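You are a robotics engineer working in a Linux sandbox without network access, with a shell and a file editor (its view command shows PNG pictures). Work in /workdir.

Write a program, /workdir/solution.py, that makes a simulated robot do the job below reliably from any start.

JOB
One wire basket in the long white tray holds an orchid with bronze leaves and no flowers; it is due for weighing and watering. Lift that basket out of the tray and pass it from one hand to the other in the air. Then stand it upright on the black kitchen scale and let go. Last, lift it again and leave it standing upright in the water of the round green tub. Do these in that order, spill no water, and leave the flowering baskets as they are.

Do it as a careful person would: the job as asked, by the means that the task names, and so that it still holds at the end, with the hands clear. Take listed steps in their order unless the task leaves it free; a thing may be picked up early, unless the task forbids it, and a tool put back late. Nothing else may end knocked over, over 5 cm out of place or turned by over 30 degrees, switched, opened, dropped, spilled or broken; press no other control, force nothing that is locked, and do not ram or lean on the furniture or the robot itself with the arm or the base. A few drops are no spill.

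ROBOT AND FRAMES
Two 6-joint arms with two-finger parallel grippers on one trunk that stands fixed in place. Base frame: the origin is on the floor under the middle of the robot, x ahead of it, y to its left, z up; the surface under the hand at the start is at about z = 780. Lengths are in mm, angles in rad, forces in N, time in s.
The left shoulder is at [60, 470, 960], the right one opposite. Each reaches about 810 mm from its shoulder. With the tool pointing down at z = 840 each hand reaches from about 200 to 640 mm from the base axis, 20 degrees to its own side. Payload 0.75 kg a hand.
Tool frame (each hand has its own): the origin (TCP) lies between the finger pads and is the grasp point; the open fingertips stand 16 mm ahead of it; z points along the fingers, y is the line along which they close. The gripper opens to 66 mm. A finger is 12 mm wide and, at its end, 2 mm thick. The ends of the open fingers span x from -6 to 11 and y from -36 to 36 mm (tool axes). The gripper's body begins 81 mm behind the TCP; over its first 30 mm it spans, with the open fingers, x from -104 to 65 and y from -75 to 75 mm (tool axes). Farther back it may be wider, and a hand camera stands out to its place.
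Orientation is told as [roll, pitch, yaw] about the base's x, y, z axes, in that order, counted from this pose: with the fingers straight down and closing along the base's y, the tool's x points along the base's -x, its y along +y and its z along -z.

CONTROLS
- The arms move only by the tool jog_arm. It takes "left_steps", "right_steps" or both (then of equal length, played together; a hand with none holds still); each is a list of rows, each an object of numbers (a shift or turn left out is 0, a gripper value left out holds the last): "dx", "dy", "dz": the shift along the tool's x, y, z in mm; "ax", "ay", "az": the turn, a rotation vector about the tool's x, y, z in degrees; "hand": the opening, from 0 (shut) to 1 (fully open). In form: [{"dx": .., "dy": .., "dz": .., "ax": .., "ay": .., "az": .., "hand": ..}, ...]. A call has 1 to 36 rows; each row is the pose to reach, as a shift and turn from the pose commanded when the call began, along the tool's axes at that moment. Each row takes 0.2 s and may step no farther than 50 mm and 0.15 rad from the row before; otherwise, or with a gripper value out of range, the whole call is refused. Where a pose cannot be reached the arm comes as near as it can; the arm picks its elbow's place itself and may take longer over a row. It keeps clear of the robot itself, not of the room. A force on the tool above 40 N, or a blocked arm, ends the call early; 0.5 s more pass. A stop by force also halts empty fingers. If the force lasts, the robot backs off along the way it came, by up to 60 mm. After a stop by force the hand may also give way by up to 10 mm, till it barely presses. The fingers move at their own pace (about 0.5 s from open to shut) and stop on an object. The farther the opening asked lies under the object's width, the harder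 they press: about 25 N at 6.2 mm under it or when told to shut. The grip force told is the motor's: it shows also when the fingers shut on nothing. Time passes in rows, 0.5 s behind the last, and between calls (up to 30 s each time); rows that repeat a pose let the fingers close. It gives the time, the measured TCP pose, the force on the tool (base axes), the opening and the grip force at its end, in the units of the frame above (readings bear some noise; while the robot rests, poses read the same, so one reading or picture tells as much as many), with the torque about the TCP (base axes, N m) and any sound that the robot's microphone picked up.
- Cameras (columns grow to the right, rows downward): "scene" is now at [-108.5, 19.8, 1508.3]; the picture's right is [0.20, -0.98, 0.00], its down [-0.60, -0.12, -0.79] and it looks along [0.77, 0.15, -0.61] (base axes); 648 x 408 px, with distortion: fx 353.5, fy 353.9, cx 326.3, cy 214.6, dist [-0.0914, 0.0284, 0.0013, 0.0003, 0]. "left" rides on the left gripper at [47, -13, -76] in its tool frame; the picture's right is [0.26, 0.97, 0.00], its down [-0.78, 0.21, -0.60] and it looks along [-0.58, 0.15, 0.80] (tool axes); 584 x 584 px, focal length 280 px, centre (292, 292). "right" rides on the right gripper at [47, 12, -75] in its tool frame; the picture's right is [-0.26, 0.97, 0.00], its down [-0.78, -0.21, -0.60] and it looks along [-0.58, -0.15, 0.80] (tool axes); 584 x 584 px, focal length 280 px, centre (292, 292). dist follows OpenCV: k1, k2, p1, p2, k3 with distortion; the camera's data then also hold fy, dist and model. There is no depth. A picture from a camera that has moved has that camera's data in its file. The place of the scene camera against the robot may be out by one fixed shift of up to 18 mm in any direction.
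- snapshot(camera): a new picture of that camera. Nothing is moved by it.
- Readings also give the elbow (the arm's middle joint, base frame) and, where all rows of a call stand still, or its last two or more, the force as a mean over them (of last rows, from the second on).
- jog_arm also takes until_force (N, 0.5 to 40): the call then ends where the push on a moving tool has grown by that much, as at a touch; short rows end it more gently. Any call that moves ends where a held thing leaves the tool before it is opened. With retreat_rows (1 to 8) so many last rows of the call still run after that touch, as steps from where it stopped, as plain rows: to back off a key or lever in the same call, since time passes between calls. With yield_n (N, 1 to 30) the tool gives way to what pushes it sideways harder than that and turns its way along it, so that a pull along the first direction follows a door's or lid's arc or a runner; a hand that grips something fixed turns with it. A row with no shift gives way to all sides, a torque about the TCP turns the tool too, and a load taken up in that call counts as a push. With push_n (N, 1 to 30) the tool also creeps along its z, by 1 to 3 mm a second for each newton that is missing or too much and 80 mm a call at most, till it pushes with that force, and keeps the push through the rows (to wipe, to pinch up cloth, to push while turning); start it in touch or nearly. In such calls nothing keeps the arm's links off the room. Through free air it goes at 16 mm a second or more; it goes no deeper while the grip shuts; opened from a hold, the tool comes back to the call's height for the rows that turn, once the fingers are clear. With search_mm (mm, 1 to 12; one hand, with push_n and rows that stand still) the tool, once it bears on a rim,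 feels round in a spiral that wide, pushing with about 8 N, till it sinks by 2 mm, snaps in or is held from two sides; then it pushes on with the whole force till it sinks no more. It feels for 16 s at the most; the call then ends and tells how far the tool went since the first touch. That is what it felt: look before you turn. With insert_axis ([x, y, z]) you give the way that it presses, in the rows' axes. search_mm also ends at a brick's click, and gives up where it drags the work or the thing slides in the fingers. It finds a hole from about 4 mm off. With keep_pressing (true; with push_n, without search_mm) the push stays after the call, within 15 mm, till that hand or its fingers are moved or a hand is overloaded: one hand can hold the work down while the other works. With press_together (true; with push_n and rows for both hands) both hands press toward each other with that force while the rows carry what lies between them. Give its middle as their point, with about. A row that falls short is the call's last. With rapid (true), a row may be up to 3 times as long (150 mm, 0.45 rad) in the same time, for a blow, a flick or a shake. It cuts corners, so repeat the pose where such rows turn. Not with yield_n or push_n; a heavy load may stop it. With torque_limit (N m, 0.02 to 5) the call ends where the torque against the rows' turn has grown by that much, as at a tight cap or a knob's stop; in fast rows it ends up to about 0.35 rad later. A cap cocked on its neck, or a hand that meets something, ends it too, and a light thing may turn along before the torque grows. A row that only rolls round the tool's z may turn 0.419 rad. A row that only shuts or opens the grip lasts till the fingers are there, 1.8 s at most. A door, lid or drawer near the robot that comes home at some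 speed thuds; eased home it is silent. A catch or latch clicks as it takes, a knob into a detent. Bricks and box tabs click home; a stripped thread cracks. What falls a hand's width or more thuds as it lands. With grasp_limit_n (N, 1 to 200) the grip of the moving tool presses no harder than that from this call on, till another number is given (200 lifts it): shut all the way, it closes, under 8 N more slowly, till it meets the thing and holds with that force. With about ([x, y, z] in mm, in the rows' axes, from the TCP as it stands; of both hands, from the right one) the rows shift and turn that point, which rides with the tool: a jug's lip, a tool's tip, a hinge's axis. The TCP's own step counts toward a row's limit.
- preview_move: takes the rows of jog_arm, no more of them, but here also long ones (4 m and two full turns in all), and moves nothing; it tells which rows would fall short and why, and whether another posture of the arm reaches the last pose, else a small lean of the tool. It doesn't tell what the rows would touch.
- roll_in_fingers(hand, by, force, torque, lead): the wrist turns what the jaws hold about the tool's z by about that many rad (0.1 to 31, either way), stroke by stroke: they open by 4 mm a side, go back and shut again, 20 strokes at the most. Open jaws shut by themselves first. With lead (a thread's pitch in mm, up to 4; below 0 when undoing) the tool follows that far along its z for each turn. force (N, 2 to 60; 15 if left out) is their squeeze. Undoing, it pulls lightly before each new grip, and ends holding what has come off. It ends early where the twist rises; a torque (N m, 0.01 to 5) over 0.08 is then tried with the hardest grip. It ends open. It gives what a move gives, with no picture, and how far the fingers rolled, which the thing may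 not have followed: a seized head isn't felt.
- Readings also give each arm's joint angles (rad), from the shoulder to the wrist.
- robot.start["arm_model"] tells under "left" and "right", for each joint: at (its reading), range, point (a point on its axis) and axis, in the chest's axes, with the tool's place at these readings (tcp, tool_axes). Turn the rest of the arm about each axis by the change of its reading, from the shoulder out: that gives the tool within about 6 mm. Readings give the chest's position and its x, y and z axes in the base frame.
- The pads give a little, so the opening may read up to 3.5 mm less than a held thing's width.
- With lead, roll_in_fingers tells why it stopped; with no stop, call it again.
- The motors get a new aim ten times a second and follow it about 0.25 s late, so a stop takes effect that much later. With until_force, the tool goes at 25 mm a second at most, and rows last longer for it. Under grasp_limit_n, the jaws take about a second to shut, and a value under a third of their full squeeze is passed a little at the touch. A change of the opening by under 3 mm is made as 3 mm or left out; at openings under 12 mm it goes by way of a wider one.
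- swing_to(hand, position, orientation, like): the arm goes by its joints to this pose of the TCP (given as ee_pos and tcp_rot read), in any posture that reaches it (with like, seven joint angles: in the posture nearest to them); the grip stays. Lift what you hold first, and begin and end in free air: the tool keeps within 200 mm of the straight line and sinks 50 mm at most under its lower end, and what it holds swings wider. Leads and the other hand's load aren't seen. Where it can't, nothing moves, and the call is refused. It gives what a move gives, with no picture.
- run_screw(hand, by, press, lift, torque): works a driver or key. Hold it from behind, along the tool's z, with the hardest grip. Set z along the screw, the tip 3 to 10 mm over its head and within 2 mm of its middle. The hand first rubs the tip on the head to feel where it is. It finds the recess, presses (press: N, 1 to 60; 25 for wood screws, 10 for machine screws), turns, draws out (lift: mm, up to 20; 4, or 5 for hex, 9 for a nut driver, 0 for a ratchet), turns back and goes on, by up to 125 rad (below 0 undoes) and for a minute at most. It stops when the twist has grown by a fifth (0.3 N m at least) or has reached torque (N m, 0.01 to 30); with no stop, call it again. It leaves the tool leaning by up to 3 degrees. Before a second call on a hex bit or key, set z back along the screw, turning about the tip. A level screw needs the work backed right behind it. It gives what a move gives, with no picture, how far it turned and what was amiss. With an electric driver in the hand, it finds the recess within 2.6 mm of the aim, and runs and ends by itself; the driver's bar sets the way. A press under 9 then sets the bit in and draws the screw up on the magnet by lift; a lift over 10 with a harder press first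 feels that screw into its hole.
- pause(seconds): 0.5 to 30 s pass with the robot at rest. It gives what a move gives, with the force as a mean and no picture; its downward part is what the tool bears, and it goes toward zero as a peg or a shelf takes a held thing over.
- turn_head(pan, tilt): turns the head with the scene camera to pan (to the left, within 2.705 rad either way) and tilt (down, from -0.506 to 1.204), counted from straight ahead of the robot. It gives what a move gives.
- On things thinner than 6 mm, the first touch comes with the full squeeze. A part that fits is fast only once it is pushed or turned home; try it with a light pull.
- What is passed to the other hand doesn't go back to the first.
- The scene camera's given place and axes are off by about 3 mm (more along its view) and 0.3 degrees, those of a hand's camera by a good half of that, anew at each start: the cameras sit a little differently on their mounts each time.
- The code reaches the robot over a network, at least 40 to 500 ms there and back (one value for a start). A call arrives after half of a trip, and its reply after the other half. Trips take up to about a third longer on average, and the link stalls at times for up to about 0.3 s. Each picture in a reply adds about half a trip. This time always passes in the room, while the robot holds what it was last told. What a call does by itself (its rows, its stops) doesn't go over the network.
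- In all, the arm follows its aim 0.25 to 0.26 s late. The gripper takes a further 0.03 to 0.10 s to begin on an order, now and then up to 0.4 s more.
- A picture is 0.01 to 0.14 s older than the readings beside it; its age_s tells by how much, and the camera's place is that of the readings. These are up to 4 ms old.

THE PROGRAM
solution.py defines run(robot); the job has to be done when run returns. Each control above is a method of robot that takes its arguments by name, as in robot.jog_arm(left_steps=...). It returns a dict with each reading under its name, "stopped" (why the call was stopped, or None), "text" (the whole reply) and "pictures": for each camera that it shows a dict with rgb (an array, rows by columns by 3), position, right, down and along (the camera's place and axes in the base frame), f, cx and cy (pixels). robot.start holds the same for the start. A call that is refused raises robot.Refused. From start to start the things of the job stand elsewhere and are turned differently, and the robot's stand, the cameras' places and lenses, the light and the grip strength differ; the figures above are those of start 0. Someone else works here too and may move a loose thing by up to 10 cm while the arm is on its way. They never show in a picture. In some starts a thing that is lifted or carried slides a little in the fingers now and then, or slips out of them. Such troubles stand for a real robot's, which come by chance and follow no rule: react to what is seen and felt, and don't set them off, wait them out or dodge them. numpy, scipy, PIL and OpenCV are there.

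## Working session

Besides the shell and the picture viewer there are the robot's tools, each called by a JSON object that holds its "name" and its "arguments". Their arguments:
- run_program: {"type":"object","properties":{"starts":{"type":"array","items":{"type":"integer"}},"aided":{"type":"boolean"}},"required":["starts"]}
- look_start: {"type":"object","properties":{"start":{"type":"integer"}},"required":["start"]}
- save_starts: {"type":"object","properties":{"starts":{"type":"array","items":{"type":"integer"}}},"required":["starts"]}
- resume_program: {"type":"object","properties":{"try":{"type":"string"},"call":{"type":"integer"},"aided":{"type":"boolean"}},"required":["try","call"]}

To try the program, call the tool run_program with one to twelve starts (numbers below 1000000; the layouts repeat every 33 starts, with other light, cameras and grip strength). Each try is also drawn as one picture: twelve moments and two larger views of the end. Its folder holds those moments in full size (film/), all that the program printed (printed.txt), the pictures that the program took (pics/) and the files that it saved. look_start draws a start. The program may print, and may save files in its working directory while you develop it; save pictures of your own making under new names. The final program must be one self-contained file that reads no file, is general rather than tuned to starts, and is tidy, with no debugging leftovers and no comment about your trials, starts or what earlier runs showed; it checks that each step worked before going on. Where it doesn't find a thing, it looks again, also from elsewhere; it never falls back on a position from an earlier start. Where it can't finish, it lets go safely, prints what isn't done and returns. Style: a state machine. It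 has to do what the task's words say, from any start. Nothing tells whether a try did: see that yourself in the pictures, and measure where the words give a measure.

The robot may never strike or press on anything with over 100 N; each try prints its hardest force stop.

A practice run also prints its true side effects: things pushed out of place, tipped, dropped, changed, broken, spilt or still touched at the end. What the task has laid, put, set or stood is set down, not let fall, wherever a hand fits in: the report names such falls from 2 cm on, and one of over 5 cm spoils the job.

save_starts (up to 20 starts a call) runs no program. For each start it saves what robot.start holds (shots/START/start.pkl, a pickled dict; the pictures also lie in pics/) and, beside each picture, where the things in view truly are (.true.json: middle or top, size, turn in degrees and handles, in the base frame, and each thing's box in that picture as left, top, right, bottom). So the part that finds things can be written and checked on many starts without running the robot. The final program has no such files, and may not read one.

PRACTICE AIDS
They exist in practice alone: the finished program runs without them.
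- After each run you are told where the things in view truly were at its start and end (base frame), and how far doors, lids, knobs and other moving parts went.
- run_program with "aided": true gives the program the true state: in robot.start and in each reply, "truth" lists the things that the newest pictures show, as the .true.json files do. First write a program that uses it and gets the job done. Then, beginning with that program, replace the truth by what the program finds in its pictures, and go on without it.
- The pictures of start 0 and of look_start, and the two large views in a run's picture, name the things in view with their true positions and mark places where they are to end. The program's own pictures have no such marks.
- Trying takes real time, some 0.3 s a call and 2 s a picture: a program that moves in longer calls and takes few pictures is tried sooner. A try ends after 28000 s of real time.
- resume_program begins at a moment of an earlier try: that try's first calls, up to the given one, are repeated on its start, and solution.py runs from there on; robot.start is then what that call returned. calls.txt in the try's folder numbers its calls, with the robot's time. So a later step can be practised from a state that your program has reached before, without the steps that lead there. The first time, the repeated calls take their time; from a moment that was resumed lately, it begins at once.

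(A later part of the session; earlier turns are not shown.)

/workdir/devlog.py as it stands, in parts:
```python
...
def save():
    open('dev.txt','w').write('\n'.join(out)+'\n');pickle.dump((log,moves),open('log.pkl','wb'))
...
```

{"name": "run_program", "arguments": {"starts": [53929,239405,50713,602281,928624,144319,313472,453567,156318,584991,127696], "aided": false}}

```text
start 53929: the program ran to its end; ended at 184 s after 109 calls; force stops 0; side effects: none; picture: runs/037_start53929/film.png
truly, at the start (base frame, mm): bronze wing basket middle [677.0, 227.0, 914.0], turned 124.0 degrees; kitchen scale pan top [378.0, 20.0, 798.0], turned -90.0 degrees; soak tub top [480.0, -200.0, 784.0], turned -90.0 degrees; kitchen scale tare button middle [274.0, -35.0, 799.0], slid to -0.0 (shut 0.0, open 2.0); kitchen scale middle [360.0, 20.0, 789.0], turned -90.0 degrees; soaking tub middle [480.0, -200.0, 831.0], turned -90.0 degrees; feed meter key middle [530.0, 24.0, 797.0], slid to -0.0 (shut 0.0, open 2.0); lava stone middle [668.0, 667.0, 829.0], turned -105.0 degrees; rose skirt label middle [710.0, 621.0, 930.0], turned to -0.0 degrees (shut -35.0, open 50.0); lava stone middle [670.0, 640.0, 829.0], turned 85.0 degrees; lava stone middle [666.0, 614.0, 827.0], turned -79.0 degrees; feed meter middle [530.0, 85.0, 788.0], turned -90.0 degrees; lava stone middle [697.0, 673.0, 829.0], turned 56.0 degrees; rose skirt basket middle [698.0, 642.0, 914.0], turned -87.0 degrees
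truly, at the end (base frame, mm): bronze wing basket middle [475.0, -194.0, 913.0], turned 46.0 degrees; kitchen scale pan top [378.0, 20.0, 798.0], turned -90.0 degrees; soak tub top [480.0, -200.0, 784.0], turned -90.0 degrees; bronze wing label middle [481.0, -186.0, 927.0], turned to -1.8 degrees (shut -35.0, open 50.0); long orchid leaf middle [657.0, -294.0, 927.0], turned to -0.0 degrees (shut -60.0, open 70.0); soaking tub middle [480.0, -200.0, 831.0], turned -90.0 degrees; bronze wing orchid middle [476.0, -194.0, 851.0], turned 45.0 degrees; long orchid leaf middle [689.0, -261.0, 938.0], turned to 0.0 degrees (shut -60.0, open 70.0); long orchid leaf middle [708.0, -280.0, 945.0], turned to 0.0 degrees (shut -60.0, open 70.0); long orchid leaf middle [747.0, -189.0, 1049.0], turned to -0.0 degrees (shut -60.0, open 70.0); long orchid leaf middle [726.0, -289.0, 943.0], turned to 0.1 degrees (shut -60.0, open 70.0); long orchid leaf middle [725.0, -246.0, 938.0], turned to 0.0 degrees (shut -60.0, open 70.0); spiral notebook middle [380.0, -497.0, 787.0], turned -90.0 degrees; long orchid leaf middle [779.0, -200.0, 1000.0], turned to 0.0 degrees (shut -60.0, open 70.0); long orchid leaf middle [783.0, -179.0, 1003.0], turned to 0.0 degrees (shut -60.0, open 70.0); long orchid leaf middle [816.0, -237.0, 1083.0], turned to -0.0 degrees (shut -60.0, open 70.0)
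truly, parts that move: kitchen scale tare button slides from 0 (shut) to 2 (open) mm: -0 at the start, -0 to -0 on the way, -0 at the end; feed meter key slides from 0 (shut) to 2 (open) mm: -0 at the start, -0 to -0 on the way, -0 at the end; rose skirt label turns from -35 (shut) to 50 (open) degrees: -0 at the start, -0 to -0 on the way, -0 at the end; long orchid leaf turns from -60 (shut) to 70 (open) degrees: -0 at the start, -0 to -0 on the way, -0 at the end; long orchid leaf turns from -60 (shut) to 70 (open) degrees: 0 at the start, 0 to 0 on the way, 0 at the end; long orchid leaf turns from -60 (shut) to 70 (open) degrees: 0 at the start, 0 to 0 on the way, 0 at the end; long orchid leaf turns from -60 (shut) to 70 (open) degrees: -0 at the start, -0 to -0 on the way, -0 at the end; long orchid leaf turns from -60 (shut) to 70 (open) degrees: 0.1 at the start, 0.1 to 0.1 on the way, 0.1 at the end
The basket has been passed, weighed and stands in the tub.

start 239405: the program ran to its end; ended at 221 s after 113 calls; force stops 0; side effects: none; picture: runs/037_start239405/film.png
truly, at the start (base frame, mm): bronze wing basket middle [780.0, 332.0, 914.0], turned 9.0 degrees; kitchen scale pan top [478.0, 70.0, 798.0], turned -90.0 degrees; soak tub top [580.0, -150.0, 784.0], turned -90.0 degrees; kitchen scale tare button middle [374.0, 15.0, 799.0], slid to -0.0 (shut 0.0, open 2.0); soaking tub middle [580.0, -150.0, 831.0], turned -90.0 degrees; kitchen scale middle [460.0, 70.0, 789.0], turned -90.0 degrees; spiral notebook middle [480.0, -446.0, 787.0], turned -90.0 degrees
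truly, at the end (base frame, mm): bronze wing basket middle [596.0, -141.0, 913.0], turned -139.0 degrees; kitchen scale pan top [478.0, 70.0, 798.0], turned -90.0 degrees; bronze wing label middle [590.0, -148.0, 927.0], turned to -2.0 degrees (shut -35.0, open 50.0); long orchid leaf middle [757.0, -244.0, 927.0], turned to -0.0 degrees (shut -60.0, open 70.0); soaking tub middle [580.0, -150.0, 831.0], turned -90.0 degrees; bronze wing orchid middle [592.0, -142.0, 848.0], turned -139.0 degrees; long orchid leaf middle [789.0, -211.0, 938.0], turned to 0.0 degrees (shut -60.0, open 70.0); long orchid leaf middle [808.0, -230.0, 945.0], turned to 0.0 degrees (shut -60.0, open 70.0); long orchid leaf middle [847.0, -139.0, 1049.0], turned to -0.0 degrees (shut -60.0, open 70.0); long orchid leaf middle [826.0, -239.0, 943.0], turned to 0.1 degrees (shut -60.0, open 70.0); long orchid leaf middle [825.0, -196.0, 938.0], turned to 0.0 degrees (shut -60.0, open 70.0); plant mister trigger middle [665.0, -546.0, 960.0], turned to -0.0 degrees (shut 0.0, open 20.0); spiral notebook middle [480.0, -446.0, 787.0], turned -90.0 degrees; long orchid leaf middle [879.0, -150.0, 1000.0], turned to 0.0 degrees (shut -60.0, open 70.0); long orchid leaf middle [883.0, -129.0, 1003.0], turned to 0.0 degrees (shut -60.0, open 70.0); long orchid leaf middle [916.0, -187.0, 1083.0], turned to -0.0 degrees (shut -60.0, open 70.0)
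truly, parts that move: kitchen scale tare button slides from 0 (shut) to 2 (open) mm: -0 at the start, -0 to -0 on the way, -0 at the end; long orchid leaf turns from -60 (shut) to 70 (open) degrees: -0 at the start, -0 to -0 on the way, -0 at the end; plant mister trigger turns from 0 (shut) to 20 (open) degrees: -0 at the start, -0 to -0 on the way, -0 at the end; long orchid leaf turns from -60 (shut) to 70 (open) degrees: 0 at the start, 0 to 0 on the way, 0 at the end; long orchid leaf turns from -60 (shut) to 70 (open) degrees: 0 at the start, 0 to 0 on the way, 0 at the end; long orchid leaf turns from -60 (shut) to 70 (open) degrees: 0.1 at the start, 0.1 to 0.1 on the way, 0.1 at the end; long orchid leaf turns from -60 (shut) to 70 (open) degrees: 0 at the start, 0 to 0 on the way, 0 at the end; long orchid leaf turns from -60 (shut) to 70 (open) degrees: -0 at the start, -0 to -0 on the way, -0 at the end
The basket has been passed, weighed and stands in the tub.

start 50713: the program ran to its end; ended at 220 s after 109 calls; force stops 0; side effects: none; picture: runs/037_start50713/film.png
truly, at the start (base frame, mm): bronze wing basket middle [747.0, 371.0, 914.0], turned 32.0 degrees; kitchen scale pan top [428.0, 70.0, 798.0], turned -90.0 degrees; soak tub top [530.0, -150.0, 784.0], turned -90.0 degrees; kitchen scale tare button middle [324.0, 15.0, 799.0], slid to -0.0 (shut 0.0, open 2.0); kitchen scale middle [410.0, 70.0, 789.0], turned -90.0 degrees; soaking tub middle [530.0, -150.0, 831.0], turned -90.0 degrees
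truly, at the end (base frame, mm): bronze wing basket middle [527.0, -128.0, 913.0], turned -132.0 degrees; kitchen scale pan top [428.0, 70.0, 798.0], turned -90.0 degrees; bronze wing label middle [521.0, -136.0, 927.0], turned to -2.5 degrees (shut -35.0, open 50.0); long orchid leaf middle [707.0, -244.0, 927.0], turned to -0.0 degrees (shut -60.0, open 70.0); soaking tub middle [530.0, -150.0, 831.0], turned -90.0 degrees; bronze wing orchid middle [524.0, -132.0, 848.0], turned -132.0 degrees; long orchid leaf middle [739.0, -211.0, 938.0], turned to 0.0 degrees (shut -60.0, open 70.0); long orchid leaf middle [758.0, -230.0, 945.0], turned to 0.0 degrees (shut -60.0, open 70.0); long orchid leaf middle [797.0, -139.0, 1049.0], turned to -0.0 degrees (shut -60.0, open 70.0); long orchid leaf middle [776.0, -239.0, 943.0], turned to 0.1 degrees (shut -60.0, open 70.0); long orchid leaf middle [775.0, -196.0, 938.0], turned to 0.0 degrees (shut -60.0, open 70.0); long orchid leaf middle [829.0, -150.0, 1000.0], turned to 0.0 degrees (shut -60.0, open 70.0); long orchid leaf middle [833.0, -129.0, 1003.0], turned to 0.0 degrees (shut -60.0, open 70.0); spiral notebook middle [430.0, -447.0, 787.0], turned -90.0 degrees; long orchid leaf middle [866.0, -187.0, 1083.0], turned to -0.0 degrees (shut -60.0, open 70.0); kitchen scale tare button middle [324.0, 15.0, 799.0], slid to -0.0 (shut 0.0, open 2.0)
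truly, parts that move: kitchen scale tare button slides from 0 (shut) to 2 (open) mm: -0 at the start, -0 to -0 on the way, -0 at the end; long orchid leaf turns from -60 (shut) to 70 (open) degrees: -0 at the start, -0 to -0 on the way, -0 at the end; plant mister trigger turns from 0 (shut) to 20 (open) degrees: -0 at the start, -0 to -0 on the way, -0 at the end; long orchid leaf turns from -60 (shut) to 70 (open) degrees: 0 at the start, 0 to 0 on the way, 0 at the end; long orchid leaf turns from -60 (shut) to 70 (open) degrees: 0 at the start, 0 to 0 on the way, 0 at the end; long orchid leaf turns from -60 (shut) to 70 (open) degrees: 0.1 at the start, 0.1 to 0.1 on the way, 0.1 at the end; long orchid leaf turns from -60 (shut) to 70 (open) degrees: 0 at the start, 0 to 0 on the way, 0 at the end; long orchid leaf turns from -60 (shut) to 70 (open) degrees: -0 at the start, -0 to -0 on the way, -0 at the end
The basket has been passed, weighed and stands in the tub.

start 602281: the program ran to its end; ended at 182 s after 111 calls; force stops 0; side effects: none; picture: runs/037_start602281/film.png
truly, at the start (base frame, mm): bronze wing basket middle [754.0, 383.0, 914.0], turned -14.0 degrees; kitchen scale pan top [428.0, 70.0, 798.0], turned -90.0 degrees; soak tub top [530.0, -150.0, 784.0], turned -90.0 degrees; kitchen scale tare button middle [324.0, 15.0, 799.0], slid to -0.0 (shut 0.0, open 2.0); kitchen scale middle [410.0, 70.0, 789.0], turned -90.0 degrees; soaking tub middle [530.0, -150.0, 831.0], turned -90.0 degrees; feed meter middle [580.0, 135.0, 788.0], turned -90.0 degrees
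truly, at the end (base frame, mm): bronze wing basket middle [526.0, -134.0, 913.0], turned -125.0 degrees; kitchen scale pan top [428.0, 70.0, 798.0], turned -90.0 degrees; bronze wing label middle [521.0, -142.0, 927.0], turned to -2.7 degrees (shut -35.0, open 50.0); long orchid leaf middle [707.0, -244.0, 927.0], turned to -0.0 degrees (shut -60.0, open 70.0); soaking tub middle [530.0, -150.0, 831.0], turned -90.0 degrees; long orchid leaf middle [739.0, -211.0, 938.0], turned to 0.0 degrees (shut -60.0, open 70.0); bronze wing orchid middle [523.0, -137.0, 848.0], turned -126.0 degrees; long orchid leaf middle [758.0, -230.0, 945.0], turned to 0.0 degrees (shut -60.0, open 70.0); long orchid leaf middle [797.0, -139.0, 1049.0], turned to -0.0 degrees (shut -60.0, open 70.0); long orchid leaf middle [776.0, -239.0, 943.0], turned to 0.1 degrees (shut -60.0, open 70.0); long orchid leaf middle [775.0, -196.0, 938.0], turned to 0.0 degrees (shut -60.0, open 70.0); long orchid leaf middle [829.0, -150.0, 1000.0], turned to 0.0 degrees (shut -60.0, open 70.0); spiral notebook middle [430.0, -447.0, 787.0], turned -90.0 degrees; long orchid leaf middle [833.0, -129.0, 1003.0], turned to 0.0 degrees (shut -60.0, open 70.0); long orchid leaf middle [866.0, -187.0, 1083.0], turned to -0.0 degrees (shut -60.0, open 70.0); long orchid leaf middle [861.0, -367.0, 1027.0], turned to -0.0 degrees (shut -60.0, open 70.0)
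truly, parts that move: kitchen scale tare button slides from 0 (shut) to 2 (open) mm: -0 at the start, -0 to -0 on the way, -0 at the end; long orchid leaf turns from -60 (shut) to 70 (open) degrees: -0 at the start, -0 to -0 on the way, -0 at the end; plant mister trigger turns from 0 (shut) to 20 (open) degrees: -0 at the start, -0 to -0 on the way, -0 at the end; long orchid leaf turns from -60 (shut) to 70 (open) degrees: 0 at the start, 0 to 0 on the way, 0 at the end; long orchid leaf turns from -60 (shut) to 70 (open) degrees: 0 at the start, 0 to 0 on the way, 0 at the end; long orchid leaf turns from -60 (shut) to 70 (open) degrees: 0.1 at the start, 0.1 to 0.1 on the way, 0.1 at the end; long orchid leaf turns from -60 (shut) to 70 (open) degrees: 0 at the start, 0 to 0 on the way, 0 at the end; long orchid leaf turns from -60 (shut) to 70 (open) degrees: -0 at the start, -0 to -0 on the way, -0 at the end
The basket has been passed, weighed and stands in the tub.

start 928624: the program ran to its end; ended at 195 s after 116 calls; force stops 0; side effects: none; picture: runs/037_start928624/film.png
truly, at the start (base frame, mm): bronze wing basket middle [744.0, 288.0, 914.0], turned -91.0 degrees; kitchen scale pan top [378.0, 70.0, 798.0], turned -90.0 degrees; soak tub top [480.0, -150.0, 784.0], turned -90.0 degrees; kitchen scale tare button middle [274.0, 15.0, 799.0], slid to -0.0 (shut 0.0, open 2.0); soaking tub middle [480.0, -150.0, 831.0], turned -90.0 degrees; kitchen scale middle [360.0, 70.0, 789.0], turned -90.0 degrees; feed meter middle [530.0, 136.0, 788.0], turned -90.0 degrees; long orchid leaf middle [657.0, -244.0, 927.0], turned to -0.0 degrees (shut -60.0, open 70.0); long orchid leaf middle [689.0, -211.0, 938.0], turned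 to 0.0 degrees (shut -60.0, open 70.0); long orchid leaf middle [708.0, -230.0, 945.0], turned to 0.0 degrees (shut -60.0, open 70.0); long orchid leaf middle [747.0, -139.0, 1049.0], turned to -0.0 degrees (shut -60.0, open 70.0); long orchid leaf middle [725.0, -196.0, 938.0], turned to 0.0 degrees (shut -60.0, open 70.0); lava stone middle [668.0, 717.0, 829.0], turned -105.0 degrees; lava stone middle [670.0, 690.0, 829.0], turned 85.0 degrees; lava stone middle [665.0, 664.0, 827.0], turned -79.0 degrees; long orchid leaf middle [726.0, -239.0, 943.0], turned to 0.1 degrees (shut -60.0, open 70.0)
truly, at the end (base frame, mm): bronze wing basket middle [493.0, -154.0, 913.0], turned -142.0 degrees; kitchen scale pan top [378.0, 70.0, 798.0], turned -90.0 degrees; soak tub top [480.0, -150.0, 784.0], turned -90.0 degrees; bronze wing label middle [486.0, -161.0, 927.0], turned to -1.8 degrees (shut -35.0, open 50.0); long orchid leaf middle [657.0, -244.0, 927.0], turned to -0.0 degrees (shut -60.0, open 70.0); soaking tub middle [480.0, -150.0, 831.0], turned -90.0 degrees; bronze wing orchid middle [490.0, -155.0, 848.0], turned -143.0 degrees; long orchid leaf middle [689.0, -211.0, 938.0], turned to 0.0 degrees (shut -60.0, open 70.0); long orchid leaf middle [708.0, -230.0, 945.0], turned to 0.0 degrees (shut -60.0, open 70.0); long orchid leaf middle [747.0, -139.0, 1049.0], turned to -0.0 degrees (shut -60.0, open 70.0); long orchid leaf middle [726.0, -239.0, 943.0], turned to 0.1 degrees (shut -60.0, open 70.0); long orchid leaf middle [725.0, -196.0, 938.0], turned to 0.0 degrees (shut -60.0, open 70.0); plant mister trigger middle [565.0, -546.0, 960.0], turned to -0.0 degrees (shut 0.0, open 20.0); spiral notebook middle [380.0, -446.0, 787.0], turned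 -90.0 degrees; long orchid leaf middle [779.0, -150.0, 1000.0], turned to 0.0 degrees (shut -60.0, open 70.0); long orchid leaf middle [783.0, -129.0, 1003.0], turned to 0.0 degrees (shut -60.0, open 70.0)
truly, parts that move: kitchen scale tare button slides from 0 (shut) to 2 (open) mm: -0 at the start, -0 to -0 on the way, -0 at the end; long orchid leaf turns from -60 (shut) to 70 (open) degrees: -0 at the start, -0 to -0 on the way, -0 at the end; long orchid leaf turns from -60 (shut) to 70 (open) degrees: 0 at the start, 0 to 0 on the way, 0 at the end; long orchid leaf turns from -60 (shut) to 70 (open) degrees: 0 at the start, 0 to 0 on the way, 0 at the end; long orchid leaf turns from -60 (shut) to 70 (open) degrees: -0 at the start, -0 to -0 on the way, -0 at the end; long orchid leaf turns from -60 (shut) to 70 (open) degrees: 0 at the start, 0 to 0 on the way, 0 at the end; long orchid leaf turns from -60 (shut) to 70 (open) degrees: 0.1 at the start, 0.1 to 0.1 on the way, 0.1 at the end; long orchid leaf turns from -60 (shut) to 70 (open) degrees: -0 at the start, -0 to -0 on the way, -0 at the end
The basket has been passed, weighed and stands in the tub.

start 144319: the program ran to its end; ended at 214 s after 116 calls; force stops 0; side effects: none; picture: runs/037_start144319/film.png
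truly, at the start (base frame, mm): bronze wing basket middle [775.0, 349.0, 914.0], turned 98.0 degrees; kitchen scale pan top [378.0, 70.0, 798.0], turned -90.0 degrees; soak tub top [480.0, -150.0, 784.0], turned -90.0 degrees; kitchen scale tare button middle [274.0, 15.0, 799.0], slid to -0.0 (shut 0.0, open 2.0); soaking tub middle [480.0, -150.0, 831.0], turned -90.0 degrees; kitchen scale middle [360.0, 70.0, 789.0], turned -90.0 degrees; feed meter middle [530.0, 136.0, 788.0], turned -90.0 degrees; long orchid leaf middle [657.0, -244.0, 927.0], turned to -0.0 degrees (shut -60.0, open 70.0); long orchid leaf middle [689.0, -211.0, 938.0], turned to 0.0 degrees (shut -60.0, open 70.0); long orchid leaf middle [708.0, -230.0, 945.0], turned to 0.0 degrees (shut -60.0, open 70.0); long orchid leaf middle [747.0, -139.0, 1049.0], turned to -0.0 degrees (shut -60.0, open 70.0); long orchid leaf middle [725.0, -196.0, 938.0], turned to 0.0 degrees (shut -60.0, open 70.0); long orchid leaf middle [726.0, -239.0, 943.0], turned to 0.1 degrees (shut -60.0, open 70.0); long orchid leaf middle [779.0, -150.0, 1000.0], turned to 0.0 degrees (shut -60.0, open 70.0); long orchid leaf middle [783.0, -129.0, 1003.0], turned to 0.0 degrees (shut -60.0, open 70.0); lava stone middle [668.0, 717.0, 829.0], turned -105.0 degrees
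truly, at the end (base frame, mm): bronze wing basket middle [475.0, -152.0, 913.0], turned 48.0 degrees; kitchen scale pan top [378.0, 70.0, 798.0], turned -90.0 degrees; soak tub top [480.0, -150.0, 784.0], turned -90.0 degrees; bronze wing label middle [481.0, -145.0, 927.0], turned to -2.8 degrees (shut -35.0, open 50.0); long orchid leaf middle [657.0, -244.0, 927.0], turned to -0.0 degrees (shut -60.0, open 70.0); soaking tub middle [480.0, -150.0, 831.0], turned -90.0 degrees; bronze wing orchid middle [477.0, -150.0, 848.0], turned 47.0 degrees; long orchid leaf middle [689.0, -211.0, 938.0], turned to 0.0 degrees (shut -60.0, open 70.0); long orchid leaf middle [708.0, -230.0, 945.0], turned to 0.0 degrees (shut -60.0, open 70.0); long orchid leaf middle [747.0, -139.0, 1049.0], turned to -0.0 degrees (shut -60.0, open 70.0); long orchid leaf middle [726.0, -239.0, 943.0], turned to 0.1 degrees (shut -60.0, open 70.0); long orchid leaf middle [725.0, -196.0, 938.0], turned to 0.0 degrees (shut -60.0, open 70.0); spiral notebook middle [380.0, -446.0, 787.0], turned -90.0 degrees; long orchid leaf middle [779.0, -150.0, 1000.0], turned to 0.0 degrees (shut -60.0, open 70.0); long orchid leaf middle [783.0, -129.0, 1003.0], turned to 0.0 degrees (shut -60.0, open 70.0); long orchid leaf middle [816.0, -187.0, 1083.0], turned to -0.0 degrees (shut -60.0, open 70.0)
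truly, parts that move: kitchen scale tare button slides from 0 (shut) to 2 (open) mm: -0 at the start, -0 to -0 on the way, -0 at the end; long orchid leaf turns from -60 (shut) to 70 (open) degrees: -0 at the start, -0 to -0 on the way, -0 at the end; long orchid leaf turns from -60 (shut) to 70 (open) degrees: 0 at the start, 0 to 0 on the way, 0 at the end; long orchid leaf turns from -60 (shut) to 70 (open) degrees: 0 at the start, 0 to 0 on the way, 0 at the end; long orchid leaf turns from -60 (shut) to 70 (open) degrees: -0 at the start, -0 to -0 on the way, -0 at the end; long orchid leaf turns from -60 (shut) to 70 (open) degrees: 0 at the start, 0 to 0 on the way, 0 at the end; long orchid leaf turns from -60 (shut) to 70 (open) degrees: 0.1 at the start, 0.1 to 0.1 on the way, 0.1 at the end; long orchid leaf turns from -60 (shut) to 70 (open) degrees: 0 at the start, 0 to 0 on the way, 0 at the end
The basket has been passed, weighed and stands in the tub.

start 313472: the program ran to its end; ended at 197 s after 110 calls; force stops 0; side effects: none; picture: runs/037_start313472/film.png
truly, at the start (base frame, mm): bronze wing basket middle [749.0, 348.0, 914.0], turned -176.0 degrees; kitchen scale pan top [378.0, 70.0, 798.0], turned -90.0 degrees; soak tub top [480.0, -150.0, 784.0], turned -90.0 degrees; kitchen scale tare button middle [274.0, 15.0, 799.0], slid to -0.0 (shut 0.0, open 2.0); soaking tub middle [480.0, -150.0, 831.0], turned -90.0 degrees; kitchen scale middle [360.0, 70.0, 789.0], turned -90.0 degrees; long orchid leaf middle [657.0, -244.0, 927.0], turned to -0.0 degrees (shut -60.0, open 70.0)
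truly, at the end (base frame, mm): bronze wing basket middle [471.0, -142.0, 913.0], turned 57.0 degrees; kitchen scale pan top [378.0, 70.0, 798.0], turned -90.0 degrees; soak tub top [480.0, -150.0, 784.0], turned -90.0 degrees; bronze wing label middle [475.0, -132.0, 927.0], turned to -1.3 degrees (shut -35.0, open 50.0); long orchid leaf middle [657.0, -244.0, 927.0], turned to -0.0 degrees (shut -60.0, open 70.0); soaking tub middle [480.0, -150.0, 831.0], turned -90.0 degrees; bronze wing orchid middle [471.0, -143.0, 852.0], turned 57.0 degrees; long orchid leaf middle [689.0, -211.0, 938.0], turned to 0.0 degrees (shut -60.0, open 70.0); long orchid leaf middle [708.0, -230.0, 945.0], turned to 0.0 degrees (shut -60.0, open 70.0); long orchid leaf middle [747.0, -139.0, 1049.0], turned to -0.0 degrees (shut -60.0, open 70.0); long orchid leaf middle [726.0, -239.0, 943.0], turned to 0.1 degrees (shut -60.0, open 70.0); long orchid leaf middle [725.0, -196.0, 938.0], turned to 0.0 degrees (shut -60.0, open 70.0); long orchid leaf middle [779.0, -150.0, 1000.0], turned to 0.0 degrees (shut -60.0, open 70.0); long orchid leaf middle [783.0, -129.0, 1003.0], turned to 0.0 degrees (shut -60.0, open 70.0); long orchid leaf middle [816.0, -187.0, 1083.0], turned to -0.0 degrees (shut -60.0, open 70.0); spiral notebook middle [380.0, -447.0, 787.0], turned -90.0 degrees
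truly, parts that move: kitchen scale tare button slides from 0 (shut) to 2 (open) mm: -0 at the start, -0 to -0 on the way, -0 at the end; long orchid leaf turns from -60 (shut) to 70 (open) degrees: -0 at the start, -0 to -0 on the way, -0 at the end; long orchid leaf turns from -60 (shut) to 70 (open) degrees: -0 at the start, -0 to -0 on the way, -0 at the end; long orchid leaf turns from -60 (shut) to 70 (open) degrees: 0 at the start, 0 to 0 on the way, 0 at the end; long orchid leaf turns from -60 (shut) to 70 (open) degrees: 0 at the start, 0 to 0 on the way, 0 at the end; plant mister trigger turns from 0 (shut) to 20 (open) degrees: -0 at the start, -0 to -0 on the way, -0 at the end; long orchid leaf turns from -60 (shut) to 70 (open) degrees: 0.1 at the start, 0.1 to 0.1 on the way, 0.1 at the end; long orchid leaf turns from -60 (shut) to 70 (open) degrees: -0 at the start, -0 to -0 on the way, -0 at the end
The basket has been passed, weighed and stands in the tub.

start 453567: the program ran to its end; ended at 207 s after 108 calls; force stops 0; side effects: none; picture: runs/037_start453567/film.png
truly, at the start (base frame, mm): bronze wing basket middle [739.0, 204.0, 914.0], turned -112.0 degrees; kitchen scale pan top [428.0, -30.0, 798.0], turned -90.0 degrees; soak tub top [530.0, -250.0, 784.0], turned -90.0 degrees; kitchen scale tare button middle [324.0, -85.0, 799.0], slid to -0.0 (shut 0.0, open 2.0); kitchen scale middle [410.0, -30.0, 789.0], turned -90.0 degrees; soaking tub middle [530.0, -250.0, 831.0], turned -90.0 degrees; lava stone middle [718.0, 617.0, 829.0], turned -105.0 degrees; feed meter key middle [580.0, -26.0, 797.0], slid to -0.0 (shut 0.0, open 2.0); lava stone middle [720.0, 590.0, 829.0], turned 85.0 degrees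; lava stone middle [715.0, 564.0, 827.0], turned -79.0 degrees
truly, at the end (base frame, mm): bronze wing basket middle [535.0, -243.0, 913.0], turned -145.0 degrees; kitchen scale pan top [428.0, -30.0, 798.0], turned -90.0 degrees; soak tub top [530.0, -250.0, 784.0], turned -90.0 degrees; bronze wing label middle [527.0, -247.0, 927.0], turned to -3.4 degrees (shut -35.0, open 50.0); soaking tub middle [530.0, -250.0, 831.0], turned -90.0 degrees; long orchid leaf middle [707.0, -344.0, 927.0], turned to -0.0 degrees (shut -60.0, open 70.0); bronze wing orchid middle [532.0, -244.0, 848.0], turned -146.0 degrees; long orchid leaf middle [739.0, -311.0, 938.0], turned to 0.0 degrees (shut -60.0, open 70.0); long orchid leaf middle [758.0, -330.0, 945.0], turned to 0.0 degrees (shut -60.0, open 70.0); long orchid leaf middle [797.0, -239.0, 1049.0], turned to -0.0 degrees (shut -60.0, open 70.0); long orchid leaf middle [776.0, -339.0, 943.0], turned to 0.1 degrees (shut -60.0, open 70.0); long orchid leaf middle [775.0, -296.0, 938.0], turned to 0.0 degrees (shut -60.0, open 70.0); plant mister trigger middle [615.0, -646.0, 960.0], turned to -0.0 degrees (shut 0.0, open 20.0); spiral notebook middle [430.0, -546.0, 787.0], turned -90.0 degrees; long orchid leaf middle [829.0, -250.0, 1000.0], turned to 0.0 degrees (shut -60.0, open 70.0); kitchen scale tare button middle [324.0, -85.0, 799.0], slid to -0.0 (shut 0.0, open 2.0)
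truly, parts that move: kitchen scale tare button slides from 0 (shut) to 2 (open) mm: -0 at the start, -0 to -0 on the way, -0 at the end; feed meter key slides from 0 (shut) to 2 (open) mm: -0 at the start, -0 to -0 on the way, -0 at the end; long orchid leaf turns from -60 (shut) to 70 (open) degrees: -0 at the start, -0 to -0 on the way, -0 at the end; long orchid leaf turns from -60 (shut) to 70 (open) degrees: 0 at the start, 0 to 0 on the way, 0 at the end; long orchid leaf turns from -60 (shut) to 70 (open) degrees: 0 at the start, 0 to 0 on the way, 0 at the end; long orchid leaf turns from -60 (shut) to 70 (open) degrees: -0 at the start, -0 to -0 on the way, -0 at the end; long orchid leaf turns from -60 (shut) to 70 (open) degrees: 0 at the start, 0 to 0 on the way, 0 at the end; long orchid leaf turns from -60 (shut) to 70 (open) degrees: 0.1 at the start, 0.1 to 0.1 on the way, 0.1 at the end
The basket has been passed, weighed and stands in the tub.

start 156318: the program ran to its end; ended at 183 s after 114 calls; force stops 0; side effects: none; picture: runs/037_start156318/film.png
truly, at the start (base frame, mm): bronze wing basket middle [764.0, 316.0, 914.0], turned -138.0 degrees; kitchen scale pan top [378.0, 70.0, 798.0], turned -90.0 degrees; soak tub top [480.0, -150.0, 784.0], turned -90.0 degrees; soaking tub middle [480.0, -150.0, 831.0], turned -90.0 degrees; kitchen scale tare button middle [274.0, 15.0, 799.0], slid to -0.0 (shut 0.0, open 2.0); kitchen scale middle [360.0, 70.0, 789.0], turned -90.0 degrees; long orchid leaf middle [657.0, -244.0, 927.0], turned to -0.0 degrees (shut -60.0, open 70.0); long orchid leaf middle [689.0, -211.0, 938.0], turned to 0.0 degrees (shut -60.0, open 70.0); feed meter middle [530.0, 136.0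, 788.0], turned -90.0 degrees; long orchid leaf middle [708.0, -230.0, 945.0], turned to 0.0 degrees (shut -60.0, open 70.0); long orchid leaf middle [747.0, -139.0, 1049.0], turned to -0.0 degrees (shut -60.0, open 70.0); long orchid leaf middle [725.0, -196.0, 938.0], turned to 0.0 degrees (shut -60.0, open 70.0); long orchid leaf middle [726.0, -239.0, 943.0], turned to 0.1 degrees (shut -60.0, open 70.0); spiral notebook middle [380.0, -446.0, 787.0], turned -90.0 degrees; long orchid leaf middle [779.0, -150.0, 1000.0], turned to 0.0 degrees (shut -60.0, open 70.0); long orchid leaf middle [783.0, -129.0, 1003.0], turned to 0.0 degrees (shut -60.0, open 70.0)
truly, at the end (base frame, mm): bronze wing basket middle [488.0, -142.0, 913.0], turned -144.0 degrees; kitchen scale pan top [378.0, 70.0, 798.0], turned -90.0 degrees; soak tub top [480.0, -150.0, 784.0], turned -90.0 degrees; bronze wing label middle [482.0, -150.0, 927.0], turned to -1.7 degrees (shut -35.0, open 50.0); long orchid leaf middle [657.0, -244.0, 927.0], turned to -0.0 degrees (shut -60.0, open 70.0); soaking tub middle [480.0, -150.0, 831.0], turned -90.0 degrees; bronze wing orchid middle [484.0, -145.0, 848.0], turned -143.0 degrees; long orchid leaf middle [689.0, -211.0, 938.0], turned to 0.0 degrees (shut -60.0, open 70.0); long orchid leaf middle [708.0, -230.0, 945.0], turned to 0.0 degrees (shut -60.0, open 70.0); long orchid leaf middle [747.0, -139.0, 1049.0], turned to -0.0 degrees (shut -60.0, open 70.0); long orchid leaf middle [726.0, -239.0, 943.0], turned to 0.1 degrees (shut -60.0, open 70.0); long orchid leaf middle [725.0, -196.0, 938.0], turned to 0.0 degrees (shut -60.0, open 70.0); long orchid leaf middle [779.0, -150.0, 1000.0], turned to 0.0 degrees (shut -60.0, open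 70.0); spiral notebook middle [380.0, -446.0, 787.0], turned -90.0 degrees; long orchid leaf middle [783.0, -129.0, 1003.0], turned to 0.0 degrees (shut -60.0, open 70.0); feed meter middle [530.0, 136.0, 788.0], turned -90.0 degrees
truly, parts that move: kitchen scale tare button slides from 0 (shut) to 2 (open) mm: -0 at the start, -0 to -0 on the way, -0 at the end; long orchid leaf turns from -60 (shut) to 70 (open) degrees: -0 at the start, -0 to -0 on the way, -0 at the end; long orchid leaf turns from -60 (shut) to 70 (open) degrees: 0 at the start, 0 to 0 on the way, 0 at the end; long orchid leaf turns from -60 (shut) to 70 (open) degrees: 0 at the start, 0 to 0 on the way, 0 at the end; long orchid leaf turns from -60 (shut) to 70 (open) degrees: -0 at the start, -0 to -0 on the way, -0 at the end; long orchid leaf turns from -60 (shut) to 70 (open) degrees: 0 at the start, 0 to 0 on the way, 0 at the end; long orchid leaf turns from -60 (shut) to 70 (open) degrees: 0.1 at the start, 0.1 to 0.1 on the way, 0.1 at the end; long orchid leaf turns from -60 (shut) to 70 (open) degrees: 0 at the start, 0 to 0 on the way, 0 at the end
The basket has been passed, weighed and stands in the tub.

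start 584991: the program ran to its end; ended at 213 s after 125 calls; force stops 0; side effects: none; picture: runs/037_start584991/film.png
truly, at the start (base frame, mm): bronze wing basket middle [757.0, 221.0, 914.0], turned 14.0 degrees; kitchen scale pan top [428.0, 20.0, 798.0], turned -90.0 degrees; soak tub top [530.0, -200.0, 784.0], turned -90.0 degrees; kitchen scale tare button middle [324.0, -35.0, 799.0], slid to -0.0 (shut 0.0, open 2.0); kitchen scale middle [410.0, 20.0, 789.0], turned -90.0 degrees; soaking tub middle [530.0, -200.0, 831.0], turned -90.0 degrees; feed meter middle [580.0, 86.0, 788.0], turned -90.0 degrees; long orchid leaf middle [707.0, -294.0, 927.0], turned to -0.0 degrees (shut -60.0, open 70.0); lava stone middle [718.0, 667.0, 829.0], turned -105.0 degrees; lava stone middle [720.0, 640.0, 829.0], turned 85.0 degrees; long orchid leaf middle [739.0, -261.0, 938.0], turned to 0.0 degrees (shut -60.0, open 70.0); lava stone middle [715.0, 614.0, 827.0], turned -79.0 degrees
truly, at the end (base frame, mm): bronze wing basket middle [549.0, -193.0, 913.0], turned -140.0 degrees; kitchen scale pan top [428.0, 20.0, 798.0], turned -90.0 degrees; bronze wing label middle [542.0, -198.0, 927.0], turned to -3.8 degrees (shut -35.0, open 50.0); long orchid leaf middle [707.0, -294.0, 927.0], turned to -0.0 degrees (shut -60.0, open 70.0); soaking tub middle [530.0, -200.0, 831.0], turned -90.0 degrees; bronze wing orchid middle [546.0, -195.0, 848.0], turned -142.0 degrees; long orchid leaf middle [739.0, -261.0, 938.0], turned to 0.0 degrees (shut -60.0, open 70.0); long orchid leaf middle [758.0, -280.0, 945.0], turned to 0.0 degrees (shut -60.0, open 70.0); long orchid leaf middle [797.0, -189.0, 1049.0], turned to -0.0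 degrees (shut -60.0, open 70.0); long orchid leaf middle [776.0, -289.0, 943.0], turned to 0.1 degrees (shut -60.0, open 70.0); long orchid leaf middle [775.0, -246.0, 938.0], turned to 0.0 degrees (shut -60.0, open 70.0); plant mister trigger middle [615.0, -596.0, 960.0], turned to -0.0 degrees (shut 0.0, open 20.0); spiral notebook middle [430.0, -496.0, 787.0], turned -90.0 degrees; long orchid leaf middle [829.0, -200.0, 1000.0], turned to 0.0 degrees (shut -60.0, open 70.0); long orchid leaf middle [833.0, -179.0, 1003.0], turned to 0.0 degrees (shut -60.0, open 70.0); long orchid leaf middle [866.0, -237.0, 1083.0], turned to -0.0 degrees (shut -60.0, open 70.0)
truly, parts that move: kitchen scale tare button slides from 0 (shut) to 2 (open) mm: -0 at the start, -0 to -0 on the way, -0 at the end; long orchid leaf turns from -60 (shut) to 70 (open) degrees: -0 at the start, -0 to -0 on the way, -0 at the end; long orchid leaf turns from -60 (shut) to 70 (open) degrees: 0 at the start, 0 to 0 on the way, 0 at the end; long orchid leaf turns from -60 (shut) to 70 (open) degrees: 0 at the start, 0 to 0 on the way, 0 at the end; long orchid leaf turns from -60 (shut) to 70 (open) degrees: -0 at the start, -0 to -0 on the way, -0 at the end; long orchid leaf turns from -60 (shut) to 70 (open) degrees: 0.1 at the start, 0.1 to 0.1 on the way, 0.1 at the end; long orchid leaf turns from -60 (shut) to 70 (open) degrees: 0 at the start, 0 to 0 on the way, 0 at the end; long orchid leaf turns from -60 (shut) to 70 (open) degrees: 0 at the start, 0 to 0 on the way, 0 at the end
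The basket has been passed, weighed and stands in the tub.

start 127696: the program ran to its end; ended at 226 s after 132 calls; force stops 0; side effects: none; picture: runs/037_start127696/film.png
truly, at the start (base frame, mm): bronze wing basket middle [768.0, 283.0, 914.0], turned -50.0 degrees; kitchen scale pan top [428.0, -30.0, 798.0], turned -90.0 degrees; soak tub top [530.0, -250.0, 784.0], turned -90.0 degrees; kitchen scale tare button middle [324.0, -85.0, 799.0], slid to -0.0 (shut 0.0, open 2.0); kitchen scale middle [410.0, -30.0, 789.0], turned -90.0 degrees; soaking tub middle [530.0, -250.0, 831.0], turned -90.0 degrees; feed meter key middle [580.0, -26.0, 797.0], slid to -0.0 (shut 0.0, open 2.0); feed meter middle [580.0, 36.0, 788.0], turned -90.0 degrees
truly, at the end (base frame, mm): bronze wing basket middle [554.0, -254.0, 913.0], turned -143.0 degrees; kitchen scale pan top [428.0, -30.0, 798.0], turned -90.0 degrees; soak tub top [530.0, -250.0, 784.0], turned -90.0 degrees; bronze wing label middle [547.0, -262.0, 927.0], turned to -1.6 degrees (shut -35.0, open 50.0); long orchid leaf middle [707.0, -344.0, 927.0], turned to -0.0 degrees (shut -60.0, open 70.0); soaking tub middle [530.0, -250.0, 831.0], turned -90.0 degrees; bronze wing orchid middle [551.0, -258.0, 848.0], turned -143.0 degrees; long orchid leaf middle [739.0, -311.0, 938.0], turned to 0.0 degrees (shut -60.0, open 70.0); long orchid leaf middle [758.0, -330.0, 945.0], turned to 0.0 degrees (shut -60.0, open 70.0); long orchid leaf middle [797.0, -239.0, 1049.0], turned to -0.0 degrees (shut -60.0, open 70.0); long orchid leaf middle [776.0, -339.0, 943.0], turned to 0.1 degrees (shut -60.0, open 70.0); long orchid leaf middle [775.0, -296.0, 938.0],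 turned to 0.0 degrees (shut -60.0, open 70.0); spiral notebook middle [430.0, -546.0, 787.0], turned -90.0 degrees; long orchid leaf middle [829.0, -250.0, 1000.0], turned to 0.0 degrees (shut -60.0, open 70.0); long orchid leaf middle [833.0, -229.0, 1003.0], turned to 0.0 degrees (shut -60.0, open 70.0); long orchid leaf middle [866.0, -287.0, 1083.0], turned to -0.0 degrees (shut -60.0, open 70.0)
truly, parts that move: kitchen scale tare button slides from 0 (shut) to 2 (open) mm: -0 at the start, -0 to -0 on the way, -0 at the end; feed meter key slides from 0 (shut) to 2 (open) mm: -0 at the start, -0 to -0 on the way, -0 at the end; long orchid leaf turns from -60 (shut) to 70 (open) degrees: -0 at the start, -0 to -0 on the way, -0 at the end; long orchid leaf turns from -60 (shut) to 70 (open) degrees: 0 at the start, 0 to 0 on the way, 0 at the end; long orchid leaf turns from -60 (shut) to 70 (open) degrees: 0 at the start, 0 to 0 on the way, 0 at the end; long orchid leaf turns from -60 (shut) to 70 (open) degrees: -0 at the start, -0 to -0 on the way, -0 at the end; long orchid leaf turns from -60 (shut) to 70 (open) degrees: 0 at the start, 0 to 0 on the way, 0 at the end; long orchid leaf turns from -60 (shut) to 70 (open) degrees: 0.1 at the start, 0.1 to 0.1 on the way, 0.1 at the end
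The basket has been passed, weighed and stands in the tub.
```

```bash
cd /workdir && cat > endsheet.py <<'E'
import sys,glob,json,numpy as np
from PIL import Image,ImageDraw
run=sys.argv[1];tiles=[];S=300
for d in sorted(glob.glob(f'runs/{run}_start*')):
    pics=sorted(glob.glob(d+'/pics/*scene.png'))
    for p in (pics[-4],pics[-1]):
        im=Image.open(p).convert('RGB').crop((190,60,450,320)).resize((S,S),Image.LANCZOS)
        ImageDraw.Draw(im).text((3,3),d.split('start')[1],fill=(255,255,0));tiles.append(im)
W=6
sheet=Image.new('RGB',(S*W,S*((len(tiles)+W-1)//W)))
for i,t in enumerate(tiles): sheet.paste(t,(S*(i%W),S*(i//W)))
sheet.save('v/end.png')
E
python3 endsheet.py 037; cmp solution.py final_v3.py && echo same
```

```text
same
```

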